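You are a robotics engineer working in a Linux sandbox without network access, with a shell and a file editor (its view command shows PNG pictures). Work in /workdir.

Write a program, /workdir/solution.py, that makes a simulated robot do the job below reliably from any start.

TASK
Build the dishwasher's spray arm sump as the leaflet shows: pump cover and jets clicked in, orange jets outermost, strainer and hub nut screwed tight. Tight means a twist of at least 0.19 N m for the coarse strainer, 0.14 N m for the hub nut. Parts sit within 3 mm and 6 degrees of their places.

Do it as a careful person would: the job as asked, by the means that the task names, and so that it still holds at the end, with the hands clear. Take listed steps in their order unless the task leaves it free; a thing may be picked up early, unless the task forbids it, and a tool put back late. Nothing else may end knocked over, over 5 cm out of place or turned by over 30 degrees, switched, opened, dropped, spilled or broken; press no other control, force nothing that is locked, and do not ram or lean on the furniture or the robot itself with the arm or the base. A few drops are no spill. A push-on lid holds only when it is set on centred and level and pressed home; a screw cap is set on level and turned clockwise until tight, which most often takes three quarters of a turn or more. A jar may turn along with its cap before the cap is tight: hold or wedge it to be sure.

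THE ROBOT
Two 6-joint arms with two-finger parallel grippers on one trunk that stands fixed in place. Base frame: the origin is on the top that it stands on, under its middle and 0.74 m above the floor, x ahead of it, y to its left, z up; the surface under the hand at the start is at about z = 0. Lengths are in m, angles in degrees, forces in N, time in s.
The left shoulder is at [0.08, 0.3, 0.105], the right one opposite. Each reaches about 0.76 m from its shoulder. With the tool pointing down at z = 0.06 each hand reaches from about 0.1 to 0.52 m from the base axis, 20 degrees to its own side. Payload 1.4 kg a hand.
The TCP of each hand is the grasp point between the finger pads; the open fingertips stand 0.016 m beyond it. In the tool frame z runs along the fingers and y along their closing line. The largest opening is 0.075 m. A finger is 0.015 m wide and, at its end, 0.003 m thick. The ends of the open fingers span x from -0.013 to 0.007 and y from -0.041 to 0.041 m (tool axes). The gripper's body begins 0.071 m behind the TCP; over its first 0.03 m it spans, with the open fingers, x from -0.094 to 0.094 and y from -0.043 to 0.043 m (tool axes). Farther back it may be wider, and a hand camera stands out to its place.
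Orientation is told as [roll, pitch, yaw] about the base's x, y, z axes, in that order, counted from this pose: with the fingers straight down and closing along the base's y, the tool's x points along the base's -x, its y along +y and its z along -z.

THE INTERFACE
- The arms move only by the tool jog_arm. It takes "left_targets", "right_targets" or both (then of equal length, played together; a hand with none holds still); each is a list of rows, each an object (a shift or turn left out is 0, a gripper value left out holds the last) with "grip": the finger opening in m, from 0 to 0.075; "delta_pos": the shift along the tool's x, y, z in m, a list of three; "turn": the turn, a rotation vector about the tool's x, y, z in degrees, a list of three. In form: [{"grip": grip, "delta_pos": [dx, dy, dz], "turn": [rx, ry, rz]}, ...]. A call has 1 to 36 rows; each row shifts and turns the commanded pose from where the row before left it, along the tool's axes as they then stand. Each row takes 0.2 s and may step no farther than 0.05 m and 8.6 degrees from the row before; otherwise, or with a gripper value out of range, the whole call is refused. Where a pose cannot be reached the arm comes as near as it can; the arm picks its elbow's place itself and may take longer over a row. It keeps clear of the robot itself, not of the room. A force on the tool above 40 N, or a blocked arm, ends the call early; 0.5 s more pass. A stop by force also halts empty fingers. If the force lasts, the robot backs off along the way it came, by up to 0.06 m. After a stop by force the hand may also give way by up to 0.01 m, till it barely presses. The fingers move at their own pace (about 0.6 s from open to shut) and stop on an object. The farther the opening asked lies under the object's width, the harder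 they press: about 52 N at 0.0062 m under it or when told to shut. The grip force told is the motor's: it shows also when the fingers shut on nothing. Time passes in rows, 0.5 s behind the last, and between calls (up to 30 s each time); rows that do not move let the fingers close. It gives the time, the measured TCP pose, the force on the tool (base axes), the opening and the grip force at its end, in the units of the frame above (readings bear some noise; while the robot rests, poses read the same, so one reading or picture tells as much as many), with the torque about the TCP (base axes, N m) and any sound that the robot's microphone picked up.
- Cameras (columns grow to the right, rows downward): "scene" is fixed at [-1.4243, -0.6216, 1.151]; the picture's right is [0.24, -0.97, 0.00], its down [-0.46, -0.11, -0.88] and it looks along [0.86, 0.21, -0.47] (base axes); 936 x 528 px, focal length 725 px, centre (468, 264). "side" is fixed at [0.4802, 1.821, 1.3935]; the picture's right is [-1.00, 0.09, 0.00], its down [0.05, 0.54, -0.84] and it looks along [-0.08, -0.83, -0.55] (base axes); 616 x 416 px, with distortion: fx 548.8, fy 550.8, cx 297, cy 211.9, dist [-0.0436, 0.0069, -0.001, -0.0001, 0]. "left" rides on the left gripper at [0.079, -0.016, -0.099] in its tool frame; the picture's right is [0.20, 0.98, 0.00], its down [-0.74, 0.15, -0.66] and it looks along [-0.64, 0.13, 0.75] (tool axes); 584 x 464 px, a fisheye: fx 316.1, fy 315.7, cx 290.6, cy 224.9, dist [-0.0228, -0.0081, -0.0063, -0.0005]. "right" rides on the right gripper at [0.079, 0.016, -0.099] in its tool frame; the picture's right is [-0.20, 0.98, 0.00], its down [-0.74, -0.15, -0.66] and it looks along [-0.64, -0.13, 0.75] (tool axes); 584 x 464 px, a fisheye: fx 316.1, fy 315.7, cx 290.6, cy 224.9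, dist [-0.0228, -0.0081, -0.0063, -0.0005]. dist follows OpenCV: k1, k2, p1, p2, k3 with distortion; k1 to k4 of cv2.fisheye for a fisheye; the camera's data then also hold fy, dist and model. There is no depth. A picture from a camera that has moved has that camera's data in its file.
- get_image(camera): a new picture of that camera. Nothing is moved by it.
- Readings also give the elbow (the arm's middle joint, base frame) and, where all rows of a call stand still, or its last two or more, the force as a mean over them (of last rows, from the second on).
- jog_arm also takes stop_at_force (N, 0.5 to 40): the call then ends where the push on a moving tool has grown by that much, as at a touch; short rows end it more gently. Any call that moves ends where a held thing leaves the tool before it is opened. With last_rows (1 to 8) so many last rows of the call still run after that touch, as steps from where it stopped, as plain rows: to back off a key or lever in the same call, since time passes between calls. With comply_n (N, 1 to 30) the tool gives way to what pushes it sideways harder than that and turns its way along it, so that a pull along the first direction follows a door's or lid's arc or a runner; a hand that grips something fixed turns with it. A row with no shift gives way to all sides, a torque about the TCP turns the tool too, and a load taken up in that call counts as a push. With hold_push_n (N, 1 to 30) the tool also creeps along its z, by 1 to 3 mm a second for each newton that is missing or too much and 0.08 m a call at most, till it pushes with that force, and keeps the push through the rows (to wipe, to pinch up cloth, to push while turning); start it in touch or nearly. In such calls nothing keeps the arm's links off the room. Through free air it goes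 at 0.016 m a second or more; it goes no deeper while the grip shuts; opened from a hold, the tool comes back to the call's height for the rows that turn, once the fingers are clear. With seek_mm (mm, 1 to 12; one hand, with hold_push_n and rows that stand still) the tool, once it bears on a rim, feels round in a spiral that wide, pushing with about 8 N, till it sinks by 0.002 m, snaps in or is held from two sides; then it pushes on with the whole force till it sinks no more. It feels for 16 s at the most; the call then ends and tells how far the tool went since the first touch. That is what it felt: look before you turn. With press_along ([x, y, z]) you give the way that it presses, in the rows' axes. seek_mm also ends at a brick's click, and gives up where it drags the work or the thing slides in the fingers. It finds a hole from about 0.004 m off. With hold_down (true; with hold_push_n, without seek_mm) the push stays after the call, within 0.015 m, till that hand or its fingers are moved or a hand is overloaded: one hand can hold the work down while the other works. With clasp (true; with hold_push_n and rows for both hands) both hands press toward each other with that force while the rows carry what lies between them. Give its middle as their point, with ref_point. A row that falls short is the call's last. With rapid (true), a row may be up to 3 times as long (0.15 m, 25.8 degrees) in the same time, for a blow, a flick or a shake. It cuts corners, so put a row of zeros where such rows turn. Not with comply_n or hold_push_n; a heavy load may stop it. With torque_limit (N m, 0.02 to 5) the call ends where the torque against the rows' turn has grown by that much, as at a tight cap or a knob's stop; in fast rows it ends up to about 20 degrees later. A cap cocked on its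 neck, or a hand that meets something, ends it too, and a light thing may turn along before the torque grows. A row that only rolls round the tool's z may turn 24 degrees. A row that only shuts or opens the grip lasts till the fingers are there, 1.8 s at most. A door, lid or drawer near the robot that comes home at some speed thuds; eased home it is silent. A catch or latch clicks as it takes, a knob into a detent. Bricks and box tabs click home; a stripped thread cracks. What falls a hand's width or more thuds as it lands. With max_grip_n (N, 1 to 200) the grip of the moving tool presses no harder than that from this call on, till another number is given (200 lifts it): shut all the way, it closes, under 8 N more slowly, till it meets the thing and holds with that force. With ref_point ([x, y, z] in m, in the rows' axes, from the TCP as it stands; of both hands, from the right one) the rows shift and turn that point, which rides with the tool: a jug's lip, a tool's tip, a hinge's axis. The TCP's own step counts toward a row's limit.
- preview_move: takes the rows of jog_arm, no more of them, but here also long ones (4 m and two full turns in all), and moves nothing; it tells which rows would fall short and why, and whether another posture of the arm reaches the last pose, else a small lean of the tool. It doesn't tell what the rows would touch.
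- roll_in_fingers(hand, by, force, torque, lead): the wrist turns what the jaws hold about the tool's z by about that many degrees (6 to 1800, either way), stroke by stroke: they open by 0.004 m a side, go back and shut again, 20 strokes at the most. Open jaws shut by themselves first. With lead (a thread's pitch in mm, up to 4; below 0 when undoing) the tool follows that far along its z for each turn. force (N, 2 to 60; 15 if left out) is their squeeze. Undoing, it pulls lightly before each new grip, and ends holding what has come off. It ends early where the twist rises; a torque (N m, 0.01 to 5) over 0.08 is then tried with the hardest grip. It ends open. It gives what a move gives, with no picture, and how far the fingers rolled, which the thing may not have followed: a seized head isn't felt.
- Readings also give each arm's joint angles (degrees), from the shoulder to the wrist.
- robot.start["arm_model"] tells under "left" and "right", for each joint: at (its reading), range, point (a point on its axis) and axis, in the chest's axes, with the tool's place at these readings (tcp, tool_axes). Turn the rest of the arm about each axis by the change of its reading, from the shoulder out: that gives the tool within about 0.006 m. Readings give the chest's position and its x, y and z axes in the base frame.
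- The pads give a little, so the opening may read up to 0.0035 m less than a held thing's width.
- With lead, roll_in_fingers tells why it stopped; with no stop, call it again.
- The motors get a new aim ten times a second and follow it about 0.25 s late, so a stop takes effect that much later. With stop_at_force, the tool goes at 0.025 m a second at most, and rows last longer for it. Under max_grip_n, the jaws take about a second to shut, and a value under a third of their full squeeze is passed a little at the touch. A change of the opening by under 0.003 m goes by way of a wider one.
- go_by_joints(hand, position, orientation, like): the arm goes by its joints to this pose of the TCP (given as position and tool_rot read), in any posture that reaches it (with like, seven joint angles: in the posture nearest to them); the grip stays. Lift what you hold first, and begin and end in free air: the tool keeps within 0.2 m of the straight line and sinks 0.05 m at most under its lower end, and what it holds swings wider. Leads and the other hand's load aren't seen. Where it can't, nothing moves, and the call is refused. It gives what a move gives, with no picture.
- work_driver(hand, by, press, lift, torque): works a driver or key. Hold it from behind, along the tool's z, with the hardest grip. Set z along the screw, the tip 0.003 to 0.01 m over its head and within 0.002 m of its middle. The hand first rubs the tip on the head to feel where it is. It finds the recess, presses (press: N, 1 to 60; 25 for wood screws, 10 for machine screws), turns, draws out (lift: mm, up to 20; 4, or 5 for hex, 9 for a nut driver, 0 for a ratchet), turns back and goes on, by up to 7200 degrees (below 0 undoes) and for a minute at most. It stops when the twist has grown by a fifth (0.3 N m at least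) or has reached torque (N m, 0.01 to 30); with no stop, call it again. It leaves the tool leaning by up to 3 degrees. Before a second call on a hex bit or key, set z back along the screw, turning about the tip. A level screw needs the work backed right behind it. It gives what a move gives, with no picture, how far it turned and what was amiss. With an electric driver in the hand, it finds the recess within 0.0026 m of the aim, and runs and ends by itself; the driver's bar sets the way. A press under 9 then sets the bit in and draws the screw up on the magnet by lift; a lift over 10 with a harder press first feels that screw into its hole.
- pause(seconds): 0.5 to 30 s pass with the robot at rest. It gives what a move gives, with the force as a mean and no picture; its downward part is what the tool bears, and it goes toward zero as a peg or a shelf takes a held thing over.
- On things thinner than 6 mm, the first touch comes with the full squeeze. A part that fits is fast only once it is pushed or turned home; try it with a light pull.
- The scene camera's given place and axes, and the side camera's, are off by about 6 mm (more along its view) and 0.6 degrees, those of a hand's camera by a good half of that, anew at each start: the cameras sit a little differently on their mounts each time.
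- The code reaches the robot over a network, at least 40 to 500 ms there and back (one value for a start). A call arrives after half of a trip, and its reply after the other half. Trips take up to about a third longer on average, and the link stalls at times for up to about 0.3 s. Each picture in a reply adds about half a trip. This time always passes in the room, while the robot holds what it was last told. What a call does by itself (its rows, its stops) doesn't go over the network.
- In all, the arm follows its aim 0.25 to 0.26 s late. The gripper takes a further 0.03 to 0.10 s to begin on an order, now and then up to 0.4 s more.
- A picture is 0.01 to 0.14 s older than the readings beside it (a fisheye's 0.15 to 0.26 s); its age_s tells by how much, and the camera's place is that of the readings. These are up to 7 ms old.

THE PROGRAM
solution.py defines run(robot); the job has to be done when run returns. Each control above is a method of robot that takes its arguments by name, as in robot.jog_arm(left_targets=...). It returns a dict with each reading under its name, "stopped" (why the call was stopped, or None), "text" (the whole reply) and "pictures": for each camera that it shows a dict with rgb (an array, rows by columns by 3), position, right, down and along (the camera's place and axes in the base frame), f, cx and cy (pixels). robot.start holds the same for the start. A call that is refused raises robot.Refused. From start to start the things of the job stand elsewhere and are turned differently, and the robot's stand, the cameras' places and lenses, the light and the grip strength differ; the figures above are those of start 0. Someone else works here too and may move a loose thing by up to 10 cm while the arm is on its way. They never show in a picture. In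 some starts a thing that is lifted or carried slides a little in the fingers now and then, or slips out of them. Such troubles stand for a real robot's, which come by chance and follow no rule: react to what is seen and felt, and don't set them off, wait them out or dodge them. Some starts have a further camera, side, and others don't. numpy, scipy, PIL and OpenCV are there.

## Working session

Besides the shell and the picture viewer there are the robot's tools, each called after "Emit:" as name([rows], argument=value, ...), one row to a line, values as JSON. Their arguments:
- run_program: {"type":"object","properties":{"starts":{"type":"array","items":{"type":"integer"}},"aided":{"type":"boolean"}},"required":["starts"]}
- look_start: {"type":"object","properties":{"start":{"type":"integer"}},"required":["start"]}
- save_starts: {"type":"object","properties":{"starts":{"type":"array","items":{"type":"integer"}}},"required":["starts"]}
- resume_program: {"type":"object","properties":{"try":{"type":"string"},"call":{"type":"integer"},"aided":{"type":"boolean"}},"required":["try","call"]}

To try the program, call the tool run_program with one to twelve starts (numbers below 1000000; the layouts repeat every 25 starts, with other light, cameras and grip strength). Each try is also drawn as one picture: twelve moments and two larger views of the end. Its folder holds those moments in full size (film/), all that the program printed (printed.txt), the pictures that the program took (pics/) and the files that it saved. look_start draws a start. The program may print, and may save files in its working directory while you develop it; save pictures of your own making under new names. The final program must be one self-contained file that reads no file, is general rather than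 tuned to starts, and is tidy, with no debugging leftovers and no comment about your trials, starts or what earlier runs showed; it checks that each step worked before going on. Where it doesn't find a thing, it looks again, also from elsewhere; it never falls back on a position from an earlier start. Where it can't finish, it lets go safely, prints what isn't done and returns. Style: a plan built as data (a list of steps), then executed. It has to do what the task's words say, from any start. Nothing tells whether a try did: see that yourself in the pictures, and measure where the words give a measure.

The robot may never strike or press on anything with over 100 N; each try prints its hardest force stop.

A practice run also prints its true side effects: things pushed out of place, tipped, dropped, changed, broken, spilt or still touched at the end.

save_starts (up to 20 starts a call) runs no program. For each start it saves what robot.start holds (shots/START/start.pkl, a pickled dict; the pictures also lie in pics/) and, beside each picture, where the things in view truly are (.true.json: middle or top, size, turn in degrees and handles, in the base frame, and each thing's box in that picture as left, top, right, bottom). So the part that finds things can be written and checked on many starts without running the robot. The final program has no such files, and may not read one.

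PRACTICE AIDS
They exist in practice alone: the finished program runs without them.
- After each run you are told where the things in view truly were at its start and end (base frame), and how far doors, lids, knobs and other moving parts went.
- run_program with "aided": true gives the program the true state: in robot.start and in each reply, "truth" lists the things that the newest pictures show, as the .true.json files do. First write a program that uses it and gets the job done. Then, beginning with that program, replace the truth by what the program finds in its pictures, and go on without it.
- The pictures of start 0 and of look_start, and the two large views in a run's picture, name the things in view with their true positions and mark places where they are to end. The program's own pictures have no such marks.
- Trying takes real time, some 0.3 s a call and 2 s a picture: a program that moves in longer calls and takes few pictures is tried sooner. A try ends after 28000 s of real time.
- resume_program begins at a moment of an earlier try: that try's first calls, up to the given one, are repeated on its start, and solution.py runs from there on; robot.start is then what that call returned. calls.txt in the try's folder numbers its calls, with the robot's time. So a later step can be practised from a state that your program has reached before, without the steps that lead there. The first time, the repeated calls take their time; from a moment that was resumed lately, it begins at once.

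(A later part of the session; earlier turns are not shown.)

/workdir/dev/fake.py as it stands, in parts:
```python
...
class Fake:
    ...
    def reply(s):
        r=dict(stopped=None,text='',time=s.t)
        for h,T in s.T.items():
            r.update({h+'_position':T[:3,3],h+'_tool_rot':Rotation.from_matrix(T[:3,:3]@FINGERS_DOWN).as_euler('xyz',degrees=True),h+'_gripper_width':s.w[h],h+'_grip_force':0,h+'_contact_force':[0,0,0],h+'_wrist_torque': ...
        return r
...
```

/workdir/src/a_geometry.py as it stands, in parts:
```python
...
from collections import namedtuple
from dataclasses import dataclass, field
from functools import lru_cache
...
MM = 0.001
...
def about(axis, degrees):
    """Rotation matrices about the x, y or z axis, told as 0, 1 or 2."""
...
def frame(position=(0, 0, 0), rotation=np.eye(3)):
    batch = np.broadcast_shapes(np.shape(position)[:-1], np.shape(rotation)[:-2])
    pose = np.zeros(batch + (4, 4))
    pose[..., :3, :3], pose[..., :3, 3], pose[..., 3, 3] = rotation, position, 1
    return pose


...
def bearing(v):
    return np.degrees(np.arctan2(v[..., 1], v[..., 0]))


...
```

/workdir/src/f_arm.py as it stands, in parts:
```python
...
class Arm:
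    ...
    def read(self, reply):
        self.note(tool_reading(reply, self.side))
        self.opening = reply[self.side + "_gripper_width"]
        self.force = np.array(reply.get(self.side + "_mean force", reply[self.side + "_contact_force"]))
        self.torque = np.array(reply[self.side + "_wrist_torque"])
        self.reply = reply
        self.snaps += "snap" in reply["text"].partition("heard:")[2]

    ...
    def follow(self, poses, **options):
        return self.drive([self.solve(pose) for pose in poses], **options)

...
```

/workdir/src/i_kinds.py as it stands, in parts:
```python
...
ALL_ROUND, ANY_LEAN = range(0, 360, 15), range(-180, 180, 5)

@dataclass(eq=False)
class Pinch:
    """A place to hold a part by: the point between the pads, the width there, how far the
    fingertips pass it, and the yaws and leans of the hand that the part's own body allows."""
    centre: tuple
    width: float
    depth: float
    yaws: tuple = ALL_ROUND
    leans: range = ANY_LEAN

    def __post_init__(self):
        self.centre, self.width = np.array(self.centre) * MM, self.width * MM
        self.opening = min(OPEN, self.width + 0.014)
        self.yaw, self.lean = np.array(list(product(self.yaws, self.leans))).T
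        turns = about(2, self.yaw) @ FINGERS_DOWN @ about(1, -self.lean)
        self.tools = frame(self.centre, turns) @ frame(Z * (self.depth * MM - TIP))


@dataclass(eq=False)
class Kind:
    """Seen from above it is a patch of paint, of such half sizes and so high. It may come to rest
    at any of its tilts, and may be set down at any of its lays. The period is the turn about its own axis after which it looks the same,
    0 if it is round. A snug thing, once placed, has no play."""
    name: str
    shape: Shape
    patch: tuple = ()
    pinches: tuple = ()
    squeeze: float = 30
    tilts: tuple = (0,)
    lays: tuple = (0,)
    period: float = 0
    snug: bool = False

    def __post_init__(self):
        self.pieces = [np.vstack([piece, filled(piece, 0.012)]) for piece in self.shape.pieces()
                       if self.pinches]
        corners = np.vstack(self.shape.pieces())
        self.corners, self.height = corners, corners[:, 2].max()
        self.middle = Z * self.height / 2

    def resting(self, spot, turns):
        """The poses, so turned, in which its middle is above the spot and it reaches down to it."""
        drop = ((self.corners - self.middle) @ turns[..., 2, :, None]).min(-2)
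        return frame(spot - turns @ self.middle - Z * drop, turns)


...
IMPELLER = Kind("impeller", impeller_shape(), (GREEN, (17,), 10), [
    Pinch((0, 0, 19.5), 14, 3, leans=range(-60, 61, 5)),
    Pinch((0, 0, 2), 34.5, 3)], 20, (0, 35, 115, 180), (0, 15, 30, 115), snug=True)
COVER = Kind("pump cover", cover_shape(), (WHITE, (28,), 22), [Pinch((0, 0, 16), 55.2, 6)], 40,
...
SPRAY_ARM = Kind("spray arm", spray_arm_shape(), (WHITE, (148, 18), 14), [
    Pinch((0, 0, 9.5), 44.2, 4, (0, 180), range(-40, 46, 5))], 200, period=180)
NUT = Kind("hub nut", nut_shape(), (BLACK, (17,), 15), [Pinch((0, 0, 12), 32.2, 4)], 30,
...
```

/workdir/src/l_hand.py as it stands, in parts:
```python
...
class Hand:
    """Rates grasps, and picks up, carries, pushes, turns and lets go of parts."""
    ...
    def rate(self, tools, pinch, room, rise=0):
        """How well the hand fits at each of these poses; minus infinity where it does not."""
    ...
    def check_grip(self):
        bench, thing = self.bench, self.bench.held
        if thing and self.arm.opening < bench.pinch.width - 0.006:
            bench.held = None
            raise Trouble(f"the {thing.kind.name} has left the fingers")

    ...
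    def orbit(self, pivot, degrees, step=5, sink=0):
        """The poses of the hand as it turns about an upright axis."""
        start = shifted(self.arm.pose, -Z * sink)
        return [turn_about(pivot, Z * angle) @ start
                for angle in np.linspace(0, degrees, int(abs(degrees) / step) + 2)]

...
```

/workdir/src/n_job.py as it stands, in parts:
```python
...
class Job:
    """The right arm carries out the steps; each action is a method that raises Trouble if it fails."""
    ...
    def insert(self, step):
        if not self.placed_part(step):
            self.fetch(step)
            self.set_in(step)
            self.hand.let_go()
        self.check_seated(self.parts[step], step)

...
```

```bash
cd /workdir; cat src/m_choosing.py src/n_job.py; cat /tmp/p1.py; cat dev/ds.py dev/fake.py dev/t4.py dev/lg dev/vw.py
```

```text
from l_hand import *  # DEV


# ---------------------------------------------------------------- choosing grasps

def both_ends(here, there):
    return np.minimum(here, there) + (here + there) / 4


class Planner:
    """Chooses how to hold a part, so that it can be taken from where it lies to where it goes."""

    def __init__(self, hand):
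        self.hand, self.bench = hand, hand.bench

    def seats(self, step):
        turns = about(2, np.array(step.yaws))
        seats = [self.bench.one(kind).pose @ frame(np.array(at) * MM, turns) for kind, at in step.seat.items()]
        return frame(np.mean(seats, axis=0)[:, :3, 3], seats[0][:, :3, :3])

    def rate_seats(self, step, tools, pinch, room):
        """For each yaw of the seat and each of these grasps, how well the part can be set in."""
        seats = self.seats(step)
        free = room.clearance(shifted(seats, Z * step.gates[0] * MM), np.vstack(step.kind.pieces)) >= 9
        score = np.full((len(seats), len(tools)), -np.inf)
        score[free] = self.hand.rate(shifted(seats[free], Z * step.rest * MM)[:, None] @ tools, pinch, room, step.rise)
        return score

    def grasps(self, thing, room):
        """For each of its pinches, the grasps by which a part can be picked up, with their ratings."""
        if thing is self.bench.held:
            yield self.bench.pinch, inverse(self.bench.hold)[None], np.array([60])
            return
        for pinch in thing.kind.pinches:
            here = self.hand.rate(thing.pose @ pinch.tools, pinch, room, 0.015)
            if (here > 0).any():
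                yield pinch, pinch.tools[here > 0], here[here > 0]

    def best_grasp(self, thing, step):
        """The pinch and the hand's pose on the part that suit both ends of its way, or None."""
        room, options = self.bench.room(thing), []
        for pinch, tools, here in self.grasps(thing, room):
            there = self.rate_seats(step, tools, pinch, room).max(0)
            score = both_ends(here, there)
            options.append((score.max(), pinch, tools[score.argmax()]))
            say('  option', pinch.width * 1000, len(tools), (there > 0).sum(), here[score.argmax()], there[score.argmax()])  # DEV
        score, *grasp = max(options, key=lambda option: option[0], default=(0,))
        return grasp if score > 0 else None

    def free_spots(self, room):
        """A few level places within easy reach that lie far from all things and from each other."""
        heights = room.height(GRID)
        away = GRID - self.hand.arm.chain.base
        level = (cv2.dilate(heights, None) == cv2.erode(heights, None)) & (heights < (BOARD + 1) * MM)
        space = cv2.distanceTransform(level.astype(np.uint8), cv2.DIST_L2, 5) * CELL
        space *= (np.abs(np.linalg.norm(away, axis=-1) - 0.32) < 0.12) & (np.abs(bearing(away) - 10) < 60)
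        for _ in range(4):
            cell = np.unravel_index(space.argmax(), space.shape)
            if space[cell] > 0.035:
                yield GRID[cell] + Z * heights[cell]
            space[np.linalg.norm(GRID - GRID[cell], axis=-1) < 0.09] = 0

    def best_lay(self, thing, step):
        """How to set a part down anew: whether it can then be taken to its seat, the pose to set
        it down in, and the grasp for that."""
        kind, room, options = thing.kind, self.bench.room(thing), []
        grasps, toward = list(self.grasps(thing, room)), about(2, np.array(ALL_ROUND))
        onward = [(pinch, pinch.tools[pinch.yaw % 180 == 0]) for pinch in kind.pinches if pinch.yaws is ALL_ROUND]
        onward = [(pinch, tools[self.rate_seats(step, tools, pinch, room).max(0) > 0]) for pinch, tools in onward]
        for spot, tilt in product(self.free_spots(room), {sign * lay for lay in kind.lays for sign in (-1, 1)}):
            settled = np.sign(tilt) * min(kind.tilts, key=lambda rest: abs(rest - 90)) * (abs(tilt) > 45)
            lying = kind.resting(spot, toward @ about(1, settled))
            helps = np.full(len(lying), settled == 0)
            for pinch, tools in onward if settled else ():
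                helps |= (self.hand.rate(lying[:, None] @ tools, pinch, room, 0.015) > 35).any(1)
            worth = 100 * helps - 0.4 * abs(tilt - settled) - 0.1 * abs(settled)
            for pinch, tools, here in grasps:
                square = about(2, 90 - bearing(tools[:, :3, 1]))
                poses = kind.resting(spot, (toward @ about(1, tilt))[:, None] @ square)
                clear = room.clearance(shifted(poses[:, 0], Z * 0.008), np.vstack(kind.pieces)) >= 9
                score = both_ends(here, self.hand.rate(poses @ tools, pinch, room, 0.015))
                score = np.where(clear[:, None], score + worth[:, None], -np.inf)
                turn, grasp = np.unravel_index(score.argmax(), score.shape)
                options.append((score.max(), helps[turn], poses[turn, grasp], (pinch, tools[grasp])))
        score, *lay = max(options, key=lambda option: option[0], default=(0,))
        if score <= 0:
            raise Trouble(f"the {kind.name} cannot be taken hold of where it lies")
        say('  lay', score, lay[0], carry(lay[1], kind.middle) * 1000, 'axis', lay[1][:3, 2] * 100)  # DEV
        return lay

    def best_stroke(self, thing, pivot, degrees):
        """The grasp from which a seated part can be turned by the most of so many degrees."""
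        room, options = self.bench.room(thing), []
        for pinch in thing.kind.pinches[:2]:
            score = self.hand.rate(thing.pose @ pinch.tools, pinch, room)
            tools, score = pinch.tools[score > 0], score[score > 0]
            if len(tools):
                reach = self.hand.stroke(thing.pose @ tools, pinch, room, pivot, degrees)
                best = (reach + score).argmax()
                options.append((reach[best] + score[best], reach[best], pinch, tools[best]))
        _, reach, *grasp = max(options, key=lambda option: option[0], default=(0, 0))
        if not reach:
            raise Trouble(f"the hand has no room to turn the {thing.kind.name}")
        return reach * np.sign(degrees), grasp
from m_choosing import *  # DEV


# ---------------------------------------------------------------- the job

STOWED = (35, -25, 100, 88, 0, 0)
LOOKOUTS = ([(facing, -5, 78, 90, 25, -85) for facing in (8, 30, 52, -14, -36, -58, -80, -102)],
            [(facing, 10, 62, 90, -25, 85) for facing in (-91, -69, -47, -25, -3, 19, 41, 63)])
WRIST_FRICTION = 0.23


class Job:
    """The right arm carries out the steps; each action is a method that raises Trouble if it fails."""

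    ATTEMPTS = 5

    def __init__(self, robot):
        self.robot = robot
        self.arm, self.idle_arm = Arm(robot, "right"), Arm(robot, "left")
        body = Shape().tube(60, 0, 400)
        for arm in (self.arm, self.idle_arm):
            body.tube(57, 0, 145, arm.chain.base[:2] / MM)
        self.bench = Bench(self.arm, Kind("robot", body))
        self.hand = Hand(self.arm, self.bench)
        self.planner = Planner(self.hand)
        self.oriented = self.surveyed = False
        self.parts, self.failures = {}, 0

    def carry_out(self, step):
        """Tries a step till it has worked, looking at everything anew after each failure."""
        for self.failures in range(self.ATTEMPTS):
            say('=====', step.action, step.kind.name, self.failures)  # DEV
            try:
                if not self.oriented:
                    self.orient()
                if not self.surveyed and not self.bench.held:
                    self.survey()
                getattr(self, step.action)(step)
                return True
            except (Trouble, self.robot.Refused, np.linalg.LinAlgError) as trouble:
                print(f"{step}: {trouble}")
                say('TROUBLE', str(trouble))  # DEV
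                self.oriented = self.surveyed = False
        return False

    # -- looking round

    def prepare(self):
        self.idle_arm.follow(self.idle_arm.overhead(STOWED))
        mounted = self.arm.find_mount(self.robot.start["pictures"]["right"])
        for joints in LOOKOUTS[0]:
            if not mounted:
                self.arm.follow(self.arm.overhead(joints))
                mounted = self.arm.find_mount(self.robot.get_image(camera="right")["pictures"]["right"])
        say('mount', mounted)  # DEV

    def look_from(self, joints):
        self.hand.go(self.arm.overhead(joints))
        return self.bench.look()

    def orient(self):
        """Frees the hand from the work, takes it up and finds the sump."""
        bench = self.bench
        if bench.held and bench.held.placed:
            self.hand.let_go()
        if not bench.held and self.arm.opening < 0.004:
            self.arm.grip(0.008)
        for joints in LOOKOUTS[0] + LOOKOUTS[1]:
            if bench.locate_sump(self.look_from(joints)):
                break
        else:
            raise Trouble("the sump is nowhere to be seen")
        for thing in bench.things:
            if thing.placed and thing.kind is SPRAY_ARM:
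                bench.find_turn(thing, [bench.look()])
        self.oriented = True

    def survey(self):
        """Finds all loose things. If a part stays missing, it looks from elsewhere, and in the tub."""
        bench, views = self.bench, []
        doubted = bench.loose()
        bench.things = [thing for thing in bench.things if thing not in doubted]
        for lookouts in LOOKOUTS:
            views += [self.look_from(joints) for joints in lookouts]
            bench.things += [thing for thing in doubted if bench.confirm(thing, views)]
            doubted = []
            bench.find_loose(views)
            if not any(kind.pinches for kind in bench.missing()):
                break
        else:
            bench.find_loose(views, in_sump=True)
        self.surveyed = True

    # -- bringing a part to its seat

    def fetch(self, step):
        """Picks up a part for this step, setting it down first if no grasp suits its seat."""
        bench, hand, planner = self.bench, self.hand, self.planner
        for _ in range(4):
            things = [bench.held] if bench.held else [thing for thing in bench.loose() if thing.kind is step.kind]
            if not things:
                raise Trouble(f"no {step.kind.name} is to be seen")
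            afresh = bench.held and self.failures > 1 and 0 in step.kind.lays
            for thing in () if afresh else things:
                grasp = planner.best_grasp(thing, step)
                if grasp:
                    if not bench.held:
                        hand.pick(thing, *grasp)
                    self.parts[step] = thing
                    return thing
            _, pose, grasp = planner.best_lay(things[0], step)
            if not bench.held:
                hand.pick(things[0], *grasp)
            hand.lay(pose)
            self.find_again(things[0])
        raise Trouble(f"the {step.kind.name} cannot be turned the right way up")

    def find_again(self, thing):
        """Sees how a part that was set down has come to rest."""
        arm, bench = self.arm, self.bench
        bench.things.remove(thing)
        views = []
        for rung in (4, 7):
            self.hand.go(arm.ladder(arm.pose)[1:rung + 1], grip=OPEN)
            views.append(bench.look())
        bench.find_loose(views, kinds=[thing.kind])
        if thing.kind in bench.missing():
            self.survey()

    def set_in(self, step):
        """Brings the held part over its seat, lowers it from gate to gate and feels it in."""
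        arm, bench, hand = self.arm, self.bench, self.hand
        thing, room, snaps = bench.held, bench.room(), arm.snaps
        score = self.planner.rate_seats(step, inverse(bench.hold)[None], bench.pinch, room)[:, 0]
        if step.torque:
            seats = shifted(self.planner.seats(step), Z * step.rest * MM)
            score += hand.stroke(seats @ inverse(bench.hold), bench.pinch, room, seats[0, :3, 3], STROKE) / 20
        if score.max() < 0:
            raise Trouble(f"the {thing.kind.name} cannot be set in as it is held")
        within = (step.play * MM / 2, 0.002, 1, 0.4 if step.kind is SCREEN else 6)
        loose = [bench.one(kind) for kind in step.seat if kind is not TUB]

        def seat():
            return self.planner.seats(step)[score.argmax()]

        def tool_at(height):
            return shifted(seat(), Z * height * MM) @ inverse(bench.hold)

        def height_now():
            return (arm.pose @ bench.hold - seat())[2, 3] / MM

        def measure():
            view = bench.look(*loose)
            seen = [bench.sight(base, view, 0.001, 3) for base in loose]
            say('  seat off', (thing.pose - seat())[:3, 3] / MM, spin_of(thing.pose @ inverse(seat())))  # DEV
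            return view, all(seen)

        def lower(height):
            if height_now() > height + 14:
                hand.move(tool_at(height + 8), 0.005)
            hand.settle(tool_at(height), bench.hold[:3, 3], within)

        def feel_in():
            lower(step.entry + 3)
            arm.nudge(tool_at(max(step.entry - 6, step.rest - 3)), bench.hold[:3, 3], within, free=False)
            say('  probe got', height_now())  # DEV
            if height_now() > max(step.entry - 2.5, step.depth):
                arm.ease()
                measure()  # DEV
                hand.seek(step.push)
                say('  sought', height_now())  # DEV
            if height_now() > step.rest + 5:
                hand.move(tool_at(step.rest + 3), 0.004, free=False)
            if arm.snaps == snaps:
                arm.nudge(tool_at(step.rest - 2), bench.hold[:3, 3], within, free=False)
            say('  down', height_now())  # DEV
            for share in (1, 1.3, 1.6) if step.action == "click" and height_now() < step.entry - 2 else ():
                if arm.snaps == snaps:
                    arm.lean_on(seat()[:3, 3], -Z * step.push * share)
                    arm.ease()
            arm.ease()
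            hand.check_grip()

        say('seat', score.max(), 'joints', arm.chain.solve(tool_at(0)))  # DEV
        ladder = arm.ladder(tool_at(step.gates[1]))
        hand.travel(ladder[min(len(ladder) - 1, round((step.gates[0] - step.gates[1]) / 10))])
        view, seen = measure()
        bench.check_unmoved(view)
        if not seen and step.action == "click":
            raise Trouble("the place for the part is not where it was")
        for gate in step.gates[1:]:
            for _ in range(3):
                lower(gate)
                measure()
                if np.abs(arm.miss(tool_at(gate), bench.hold[:3, 3], within)).max() < 2:
                    break
        for _ in range(3):
            feel_in()
            if step.action == "click" and arm.snaps == snaps:
                hand.move(shifted(arm.pose, Z * 0.006), 0.002, free=False)
            measure()
            if arm.snaps > snaps or height_now() < step.depth:
                thing.placed = True
                return
            hand.move(tool_at(step.gates[-1] + 3), 0.005, free=False)
            measure()
            lower(step.gates[-1])
            measure()
        raise Trouble(f"the {thing.kind.name} does not go in")

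    def check_seated(self, thing, step):
        """Makes sure by sight, if need be from farther up, that a part sits in its place."""
        arm, bench = self.arm, self.bench
        for rung in (0, 5, 8):
            if rung:
                self.hand.go(arm.ladder(arm.pose)[:rung + 1])
            view, seats = bench.look(thing), self.planner.seats(step)
            seat = seats[0] if len(seats) == 1 else frame(seats[0, :3, 3], about(2, bearing(thing.pose[:3, 0])))
            thing.pose = seat
            if bench.sight(thing, view, 0.0015, 2, 0.002):
                off = (thing.pose - seat)[:3, 3] / MM
                say('  SEATED', off)  # DEV
                if np.hypot(*off[:2]) < 3.5 and off[2] < max(step.depth, 2.5) + 0.5:
                    return
        thing.placed = False
        raise Trouble(f"the {thing.kind.name} does not sit in its place")

    # -- the actions

    def placed_part(self, step):
        thing = self.parts.get(step)
        return thing if thing and thing.placed else None

    def insert(self, step):
        if not self.placed_part(step):
            self.fetch(step)
            self.set_in(step)
            self.hand.let_go()
        self.check_seated(self.parts[step], step)

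    click = insert

    def screw(self, step):
        """Sets a part on its thread and turns it, stroke by stroke, till it is tight."""
        arm, bench, hand = self.arm, self.bench, self.hand
        if not self.placed_part(step):
            self.fetch(step)
            self.set_in(step)
        thing, grasp, turned = self.parts[step], None, 0
        while turned > -3600:
            pivot = self.planner.seats(step)[0, :3, 3]
            if not bench.held:
                degrees, grasp = self.planner.best_stroke(thing, pivot, STROKE)
                hand.grasp(thing, *grasp, 0)
            elif not grasp:
                degrees = -hand.stroke(arm.pose[None], bench.pinch, bench.room(), pivot, STROKE)[0]
            if hand.twist(pivot, degrees, step.torque + WRIST_FRICTION):
                hand.let_go()
                return self.check_seated(thing, step)
            turned += min(degrees, -30)
            if grasp and not thing.kind.period:
                hand.wind_back(pivot, degrees, *grasp)
            else:
                hand.let_go()
                bench.sight(thing, bench.look(thing), 0.001, 8, 0.002)
            say('  AFTER', turned, thing.middle * 1000)  # DEV
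        raise Trouble(f"the {thing.kind.name} does not come tight")

    def align(self, step):
        """Swings the spray arm into line, within so many degrees of play, by its outermost jet."""
        arm, bench, hand = self.arm, self.bench, self.hand
        thing = bench.one(step.kind)
        for _ in range(4):
            seat = self.planner.seats(step)[0]
            bench.put(thing, frame(seat[:3, 3], about(2, bearing(thing.pose[:3, 0]))))
            hand.see(thing, bench.look(), 0.001, 5)
            off = wrap(bearing(seat[:3, 0]) - bearing(thing.pose[:3, 0]), thing.kind.period)
            say('  align', off)  # DEV
            if abs(off) < step.play:
                return
            jet = max(bench.jets(), key=lambda jet: np.linalg.norm(jet.middle - thing.middle))
            degrees, grasp = self.planner.best_stroke(jet, seat[:3, 3], off)
            hand.grasp(jet, *grasp, 0)
            before, path = jet.pose, hand.orbit(seat[:3, 3], degrees)
            hand.go(path, free=False)
            arm.nudge(path[-1], bench.hold[:3, 3], (0.001, 0.004, 3, 6), free=False)
            hand.let_go()
            swung = wrap(bearing(jet.middle - seat[:3, 3]) - bearing((before - seat)[:3, 3]))
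            jet.pose = before
            bench.put(thing, turn_about(seat[:3, 3], Z * swung) @ thing.pose)
        raise Trouble(f"the {thing.kind.name} does not stay in line")

    def withdraw(self, step):
        """Lets go of whatever is still held, and takes the hand up and away."""
        bench = self.bench
        try:
            if bench.held and not bench.held.placed:
                self.hand.lay(self.planner.best_lay(bench.held, step)[1])
            elif bench.held:
                self.hand.let_go()
        except (Trouble, self.robot.Refused) as trouble:
            print(f"While letting go: {trouble}")
        self.arm.follow(self.arm.overhead(LOOKOUTS[0][4]))


def run(robot):
    job = Job(robot)
    job.prepare()
    for index, step in enumerate(PLAN):
        if not job.carry_out(step):
            print("Not done:", "; ".join(map(str, PLAN[index:])))
            break
    else:
        print("The sump is built.")
    job.withdraw(step)
"""offline planning test on true layouts"""
from ds import *
from fake import Fake
import n_job,m_choosing,devlog,time,os
from n_job import *
os.chdir('/tmp');L=[]
m_choosing.say=lambda *a:L.append(' '.join(devlog.fmt(x) for x in a))
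for n in [int(x) for x in sys.argv[1].split(',')]:
    job=Job(Fake(0));b=job.bench;V=data(n)
    for t in b.things[1:]: t.pose=J
    b.located=True;b.find_loose(V)
    for step in PLAN[:9]:
        ts=[t for t in b.loose() if t.kind is step.kind]
        if not ts: ts=[Thing(SCREEN,frame((.373,.195,.027),about(2,180)))];b.things+=ts
        t=ts[0];o=[];t0=time.time()
        for k in range(4):
            L.clear()
            if job.planner.best_grasp(t,step):
                if o: print(n,t.kind.name,o,'then',L,'%.1fs'%(time.time()-t0))
                break
            L.clear()
            try: h,pose,(pinch,tool)=job.planner.best_lay(t,step)
            except Trouble as e: print(n,t.kind.name,o,e,t.middle.round(3),t.pose[:3,2].round(2));break
            o.append('axis %s '%t.pose[:3,2].round(2)+L[-1]+' w%.0f pick z %s put z %s'%(pinch.width*1000,(t.pose@tool)[:3,2].round(2),(pose@tool)[:3,2].round(2)))
            tilt=angle_between(pose[:3,2],Z);st=0 if tilt<45 else min(t.kind.tilts,key=lambda r:abs(r-90))
            t.pose=t.kind.resting(carry(pose,t.kind.middle)*[1,1,0]+Z*carry(pose,t.kind.corners)[:,2].min(),spin(unit(swing(Z,pose[:3,2]))*(st-tilt))@pose[:3,:3])
        else: print(n,t.kind.name,'FAIL',o)
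        t.pose=job.planner.seats(step)[0];t.placed=True
"""survey data set: located views + truth"""
from sv import *
from i_kinds import *
import json,os
S=[26,28,29,31,33,37,38,40,42,43,45,47]
NAMES={'pump impeller':IMPELLER,'check valve':VALVE,'steel screen':SCREEN,'fine filter':FILTER,'thrust washer':WASHER,'new spray arm':SPRAY_ARM,'pump cover':COVER,'coarse strainer':STRAINER,'hub nut':NUT,'drive jet':ORANGE_JET,'wash jet':BLUE_JET}
def truth(n):
    T={}
    for f in glob.glob(f'/workdir/shots/{n%25}/pics/*.true.json'):
        for t in json.load(open(f))['things']: T[t['name'],tuple(t['centre'])]=t
    return list(T.values())
def data(n):
    f='/tmp/loc%d.pkl'%n
    V=allv('/workdir/runs/009_start%d'%n)[:6]
    if not os.path.exists(f): pickle.dump([v.pose for v in located(n)[:6]],open(f,'wb'))
    for v,p in zip(V,pickle.load(open(f,'rb'))): v.raw,v.pose=v.pose,p
    return V
"""kinematic stand-in, only to catch crashes before a real run"""
from fit import *
from e_chain import *
class Fake:
    class Refused(Exception): pass
    def __init__(s,n):
        s.start=pickle.load(open(f'/workdir/shots/{n}/start.pkl','rb'));s.T={h:tool_reading(s.start,h) for h in('left','right')}
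        s.M={h:inverse(s.T[h])@camera_pose(s.start['pictures'][h]) for h in s.T};s.w=dict(left=.075,right=.075);s.t=0
    def reply(s):
        r=dict(stopped=None,text='',time=s.t)
        for h,T in s.T.items():
            r.update({h+'_position':T[:3,3],h+'_tool_rot':Rotation.from_matrix(T[:3,:3]@FINGERS_DOWN).as_euler('xyz',degrees=True),h+'_gripper_width':s.w[h],h+'_grip_force':0,h+'_contact_force':[0,0,0],h+'_wrist_torque':[0,0,0]})
        return r
    def jog_arm(s,**k):
        for h in s.T:
            rows=k.get(h+'_targets',[]);assert len(rows)<=36
            for r in rows:
                d,t=r.get('delta_pos',[0,0,0]),r.get('turn',[0,0,0]);assert np.linalg.norm(d)<=.05 and np.linalg.norm(t)<=8.6,r
                s.T[h]=s.T[h]@frame(d,spin(t));s.w[h]=r.get('grip',s.w[h]);s.t+=.2
        s.t+=.5;return s.reply()
    def get_image(s,camera):
        p=dict(s.start['pictures'][camera]);C=s.T[camera]@s.M[camera];p.update(position=C[:3,3],right=C[:3,0],down=C[:3,1],along=C[:3,2]);return dict(pictures={camera:p})
"""mechanics with known first poses"""
import sys;sys.path.insert(0,'/workdir/src')
from l_job import *
import json,glob,os,re,traceback
NAMES={'pump impeller':IMPELLER,'check valve':VALVE,'steel screen':SCREEN,'fine filter':FILTER,'thrust washer':WASHER,'new spray arm':SPRAY_ARM,'pump cover':COVER,'coarse strainer':STRAINER,'hub nut':NUT,'drive jet':ORANGE_JET,'wash jet':BLUE_JET}
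J=frame((.4309,-.1597,0))
def oracle(n):
    T={}
    for f in glob.glob(f'/workdir/shots/{n%25}/pics/*.true.json'):
        for t in json.load(open(f))['things']: T[t['name'],tuple(t['centre'])]=t
    out=[Thing(k,J,True) for k in(TUB,JIG,BEHIND)]+[Thing(CUP,frame((.254,-.609,0))),Thing(BOTTLE,frame((.338,-.612,0)))]
    for t in T.values():
        if t['name'] in NAMES:
            k=NAMES[t['name']];out.append(Thing(k,frame(np.array(t['centre'])-k.middle,about(2,t['yaw']))))
    return out
def park(job):
    a=job.idle_arm;up=a.ladder(a.pose)[3::3]
    a.follow([*up,*a.sweep(up[-1],a.chain.pose(np.array([35,-25,100,88,0,0.])),.04,7)])
def screw_test(job,step):
    arm,bench,hand=job.arm,job.bench,job.hand
    thing=job.fetch(step);job.set_in(step);pivot=thing.pose[:3,3]
    degrees=-hand.stroke(arm.pose[None],bench.pinch,bench.room(),pivot,STROKE)[0];total=0;end=False
    for _ in range(16):
        start=shifted(arm.pose,-Z*.003);b0=bearing(thing.pose[:3,0]);done=0
        while done>degrees and not end:
            st=22.5 if arm.torque[2]<.2 else 3;nxt=max(degrees,done-st)
            ok=arm.follow([turn_about(pivot,Z*x)@start for x in np.linspace(done,nxt,5)[1:]],free=False);done=nxt
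            say('   TW cmd',total+done,'got',total+wrap(bearing((arm.pose@bench.hold)[:3,0])-b0+90)-90,'Tz',float(arm.torque[2]),'z',(arm.pose@bench.hold)[2,3]*1000)
            end=arm.torque[2]>1.1 or 'crack' in arm.reply['text'] or not ok
        bench.look();total+=done;hand.let_go()
        bench.sight(thing,bench.look(thing),.001,6,.002)
        say('  AFTER',total,thing.middle*1000)
        if end: break
        degrees,grasp=job.best_stroke(thing,thing.kind.pinches[:2],pivot,STROKE);hand.grasp(thing,*grasp,0)
    thing.placed=True
Job.screw=screw_test
def run(robot,n=None,first=0,last=99,state=None):
    if n is None: n=int(re.findall(r'start(\d+)',os.getcwd())[-1])
    if n in(50,75): first,last=3,6
    elif n>=55: first=6
    if n in(57,61): PLAN.pop(8)
    job=Job(robot);b=job.bench;a=job.arm
    say('mount',a.find_mount(robot.start['pictures']['right']));b.things+=oracle(n);park(job)
    up=a.ladder(a.pose)[3::3];last_=up[-1];path=list(up)
    for f in(-50,-14):
        G=a.chain.pose(np.array([f,-5,78,90,25,-85.]));a.follow(path+list(a.sweep(last_,G,.04,7)));path=[];last_=G;b.look()
    for step in PLAN[first:last]:
        say('=====',step.action,step.kind.name)
        try: getattr(job,step.action)(step)
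        except Trouble as t: say('TROUBLE',str(t));print('trouble',step.kind.name,t);break
        except Exception: say(traceback.format_exc());print(traceback.format_exc()[-600:]);break
#!/bin/bash
# lg run from-pattern [to-pattern] : compact log
awk -v a="$2" -v b="${3:-@@@@}" '$0~b&&on&&NR>s{exit} $0~a&&!on{on=1;s=NR} on' /workdir/runs/$1*/dev.txt | grep -vE "^    c[0-9]+ .*lag \[[^]]*\]  $|^  option|^  miss" | sed -e 's/ resid \[[^]]*\]//' -e 's/ lag \[[^]]*\]//' -e 's/ by \[[^]]*\] \[[^]]*\]//' -e 's/moved \[[^]]*\] \[[^]]*\]//' -e 's/\.0\([] ]\)/\1/g' -e 's/  */ /g' | cut -c1-${W:-200}
"""vw.py run n n n ... : draws the believed things on logged views"""
from fit import *
from i_kinds import *
import i_kinds
from mont import mont
KINDS={k.name:k for k in vars(i_kinds).values() if isinstance(k,Kind)}
def R(s): return glob.glob('/workdir/runs/%s*'%s)[0]
def things(v): return [Thing(KINDS[n],p,pl) if n in KINDS else None for n,p,pl in v.d['things']]
def show(v,s=1.3,plain=False,box=None,gamma=.8):
    T=things(v);h=v.d['held']
    sol=[t.solid for i,t in enumerate(T) if t and i!=h]
    im=draw(v,[] if plain else [(Group(sol),np.eye(4))],s,gamma=gamma)
    if h is not None and not plain:
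        f=v.free.copy();v.free[:]=True;cover_up(v,[carry(v.d['tool'],p) for p in gripper_pieces(round(v.d['opening']/MM))])
        e=v.visible(*T[h].solid,[(Group(sol),np.eye(4))]);v.free=f
        if len(e.point):
            for p in v.project(carry(T[h].pose,e.point)): cv2.circle(im,tuple(int(round(((q+.5)*s-.5)*16)) for q in p),16,(255,0,255),-1,cv2.LINE_AA,4)
    if box: im=im[int(box[1]*s):int(box[3]*s),int(box[0]*s):int(box[2]*s)]
    return np.ascontiguousarray(im)
if __name__=='__main__':
    r=R(sys.argv[1]);a=sys.argv[2:];plain='p' in a;zoom='z' in a;ns=[int(x) for x in a if x.isdigit()]
    mont([show(lv(r,n),2.4 if zoom else 1.15,plain,(170,70,420,290) if zoom else None) for n in ns],3 if zoom and len(ns)>4 else 2,labels=ns)
```

```bash
cd /workdir; python - <<'E'
import re
p='src/i_kinds.py';s=open(p).read()
s=s.replace('''@dataclass(eq=False)
class Pinch:
    """A place to hold a part by: the point between the pads, the width there, how far the
    fingertips pass it, and the yaws and leans of the hand that the part's own body allows."""
    centre: tuple
    width: float
    depth: float
    yaws: tuple = ALL_ROUND
    leans: range = ANY_LEAN

    def __post_init__(self):
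        self.centre, self.width = np.array(self.centre) * MM, self.width * MM
        self.opening = min(OPEN, self.width + 0.014)
        self.yaw, self.lean = np.array(list(product(self.yaws, self.leans))).T
        turns = about(2, self.yaw) @ FINGERS_DOWN @ about(1, -self.lean)
        self.tools = frame(self.centre, turns) @ frame(Z * (self.depth * MM - TIP))
''','''class Pinch:
    """A place to hold a part by, in mm: the point between the pads, the width there, and how far the
    fingertips pass it. The yaws and leans of the hand are those that the part's own body allows.
    The cost tells how much it is shunned."""

    def __init__(self, centre, width, depth, yaws=ALL_ROUND, leans=ANY_LEAN, cost=0):
        self.centre, self.width, self.cost = np.array(centre) * MM, width * MM, cost
        self.opening, self.all_round = min(OPEN, self.width + 0.014), yaws is ALL_ROUND
        self.yaw, lean = np.array(list(product(yaws, leans))).T
        turns = about(2, self.yaw) @ FINGERS_DOWN @ about(1, -lean)
        self.tools = frame(self.centre, turns) @ frame(Z * (depth * MM - TIP))

    def narrow(self):
        """The same pinch for a tight spot: the jaws open less."""
        twin = copy(self)
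        twin.opening, twin.cost = self.width + 0.007, self.cost + 12
        return twin
''')
s=s.replace('''    """Seen from above it is a patch of paint, of such half sizes and so high. It may come to rest
    at any of its tilts, and may be set down at any of its lays. The period is the turn about its own axis after which it looks the same,
    0 if it is round. A snug thing, once placed, has no play."""''','''    """Seen from above it is a patch of paint, of such half sizes and so high. It may come to rest
    at any of its tilts, and may be set down at any of its lays. The period is the turn about its
    own axis after which it looks the same, 0 if it is round. A snug thing, once placed, has no play."""''')
s=s.replace('''    Pinch((0, 0, 19.5), 14, 3, leans=range(-60, 61, 5)),
    Pinch((0, 0, 2), 34.5, 3)], 20, (0, 35, 115, 180), (0, 15, 30, 115), snug=True)''','''    Pinch((0, 0, 19.5), 14, 3, leans=range(-55, 96, 5)),
    Pinch((0, 0, 2), 34.5, 3, cost=8)], 20, (0, 35, 115, 180), (0, 15, 30, 45, 115), snug=True)''')
s=s.replace('''    Pinch((0, 0, 9.5), 44.2, 4, (0, 180), range(-40, 46, 5))], 200, period=180)''','''    Pinch((x, 0, 10.5), width, 4, (0, 180), range(-40, 46, 5), abs(x) / 6)
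    for x, width in ((0, 44.2), (-72, 37.4), (72, 37.4), (-112, 33), (112, 33))], 200, period=180)''')
open(p,'w').write(s)
p='src/a_geometry.py';s=open(p).read()
s=s.replace('from dataclasses import dataclass, field','from copy import copy\nfrom dataclasses import dataclass')
open(p,'w').write(s)
p='src/m_choosing.py';s=open(p).read()
s=s.replace('''        for pinch in thing.kind.pinches:
            here = self.hand.rate(thing.pose @ pinch.tools, pinch, room, 0.015)
            if (here > 0).any():
                yield pinch, pinch.tools[here > 0], here[here > 0]
''','''        for wide in thing.kind.pinches:
            for pinch in (wide, wide.narrow()):
                here = self.hand.rate(thing.pose @ pinch.tools, pinch, room, 0.015)
                if (here > 0).any():
                    yield pinch, pinch.tools[here > 0], np.maximum(here[here > 0] - pinch.cost, 1)
                if (here > 0).mean() > 0.05:
                    break
''')
s=s.replace("if pinch.yaws is ALL_ROUND]","if pinch.all_round]")
open(p,'w').write(s)
E
ls /tmp/p1.py /tmp/loc*.pkl | head -3; cp /tmp/p1.py dev/plantest.py; time dev/py dev/plantest.py 33,38,37,31 2>&1 | cut -c1-420
```

```text
/tmp/loc26.pkl
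/tmp/loc28.pkl
/tmp/loc29.pkl
python3.13: can't open file '/workdir/dev/dev/plantest.py': [Errno 2] No such file or directory
real	0m0.020s
user	0m0.016s
sys	0m0.004s
```

```bash
cd /workdir; time dev/py plantest.py 33,38,37,31 2>&1 | cut -c1-420
```

```text
33 impeller FAIL ['axis [ 0.1 -0.9 -0.5]   lay 140.76 True [317.5 55.0 38.6] axis [70.7 0.0 70.7] w34 pick z [ 0.5  0.3 -0.8] put z [ 0.8 -0.  -0.6]', 'axis [ 0.9  0.  -0.4]   lay 151.55 True [317.5 55.0 38.7] axis [70.7 0.0 70.7] w34 pick z [-0.2  0.2 -0.9] put z [ 0.8  0.  -0.6]', 'axis [ 0.9  0.  -0.4]   lay 151.53 True [317.5 55.0 38.6] axis [70.7 0.0 70.7] w34 pick z [-0.2  0.2 -0.9] put z [ 0.8  0.  -0.6]', 'ax
33 steel screen ['axis [0. 0. 1.]   lay 182.78 True [317.5 55.0 30.1] axis [0.0 0.0 100.0] w50 pick z [ 0.   0.6 -0.8] put z [ 0.   0.6 -0.8]'] then ['  option 50.00 8 0 53.81 -inf', '  option 10.00 13 12 56.39 56.05'] 0.1s
37 steel screen ['axis [0. 0. 1.]   lay 182.78 True [317.5 55.0 30.1] axis [0.0 0.0 100.0] w50 pick z [ 0.   0.6 -0.8] put z [ 0.   0.6 -0.8]'] then ['  option 50.00 8 0 53.81 -inf', '  option 10.00 13 12 56.39 56.05'] 0.1s
31 steel screen ['axis [0. 0. 1.]   lay 182.78 True [317.5 55.0 30.1] axis [0.0 0.0 100.0] w50 pick z [ 0.   0.6 -0.8] put z [ 0.   0.6 -0.8]'] then ['  option 50.00 8 0 53.81 -inf', '  option 10.00 13 12 56.39 56.05'] 0.1s
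real	1m7.918s
user	1m7.576s
sys	0m0.159s
```

```bash
cd /workdir; sed -i 's/st=0 if tilt<45 else/st=0 if tilt<46 else/' dev/plantest.py
cat > dev/t5.py <<'E'
"""full program from src, with logging"""
import sys;sys.path.insert(0,'/workdir/src')
import n_job
from n_job import *
import os,re,traceback,time
def twist_test(self,pivot,degrees,torque):
    arm=self.arm;path=self.orbit(pivot,degrees,4,0.003)
    arm.follow(path,free=False,torque_limit=0.1);self.check_grip()
    say('  TW stroke',degrees,'Tz',float(arm.torque[2]),'left',gap(arm.pose,path[-1])[1],'z',(arm.pose@self.bench.hold)[2,3]*1000)
    top=0
    if arm.reply['stopped']:
        for pose in self.orbit(pivot,-min(30,gap(arm.pose,path[-1])[1]+6),1.2,0.002):
            top=max(top,arm.torque[2])
            if arm.torque[2]>1.1 or 'crack' in arm.reply['text']: return True
            self.go([pose],free=False)
            say('   TW cmd',bearing(pose[:3,1]),'got',bearing(arm.pose[:3,1]),'Tz',float(arm.torque[2]),'w',arm.opening*1000)
    return top>torque+.05
def run(robot):
    n=int(re.findall(r'start(\d+)',os.getcwd())[-1])
    if n in(75,97): Hand.twist=twist_test
    try: n_job.run(robot)
    except Exception: say(traceback.format_exc());print(traceback.format_exc()[-500:])
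    say('CPU',time.process_time())
E
cat > solution.py <<'E'
import sys;sys.path.insert(0,'/workdir/dev')
from t5 import run
E
mkdir -p /tmp/fk_start0; cat > /tmp/sm.py <<'E'
from fake import Fake
import os;os.chdir('/tmp/fk_start0')
import t5,n_job
n_job.Job.ATTEMPTS=1
t5.run(Fake(0))
E
time dev/py /tmp/sm.py; tail -5 /tmp/fk_start0/dev.txt | cut -c1-200; df -h /workdir | tail -1; du -sh runs
```

```text
insert the check valve: the sump is nowhere to be seen
Not done: insert the check valve; insert the impeller; click the pump cover; insert the steel screen; insert the fine filter; screw the coarse strainer; insert the thrust washer; insert the spray arm; screw the hub nut; click the blue jet; align the spray arm; click the blue jet; click the blue jet; click the blue jet; click the orange jet; click the orange jet; align the spray arm
  sump 0.10 82 [517.1 240.9 -65.3] 89.67
TROUBLE the sump is nowhere to be seen
    c34 r t44 [372.0 -354.9 241.6] w75.0 g0 F [0.0 0.0 0.0] T[0.00 0.00 0.00] lag [-6.8 -1.1 1.3 1.3 2.6 -7.3]  
    c35 r t45 [370.6 -377.6 247.9] w75.0 g0 F [0.0 0.0 0.0] T[0.00 0.00 0.00] lag [-1.6 -0.2 0.2 1.6 -0.1 1.7]  
CPU 39.48
/dev/vda        252G  3.2G   78G   4% /
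878M	runs
real	0m23.370s
user	0m39.369s
sys	0m0.167s
```

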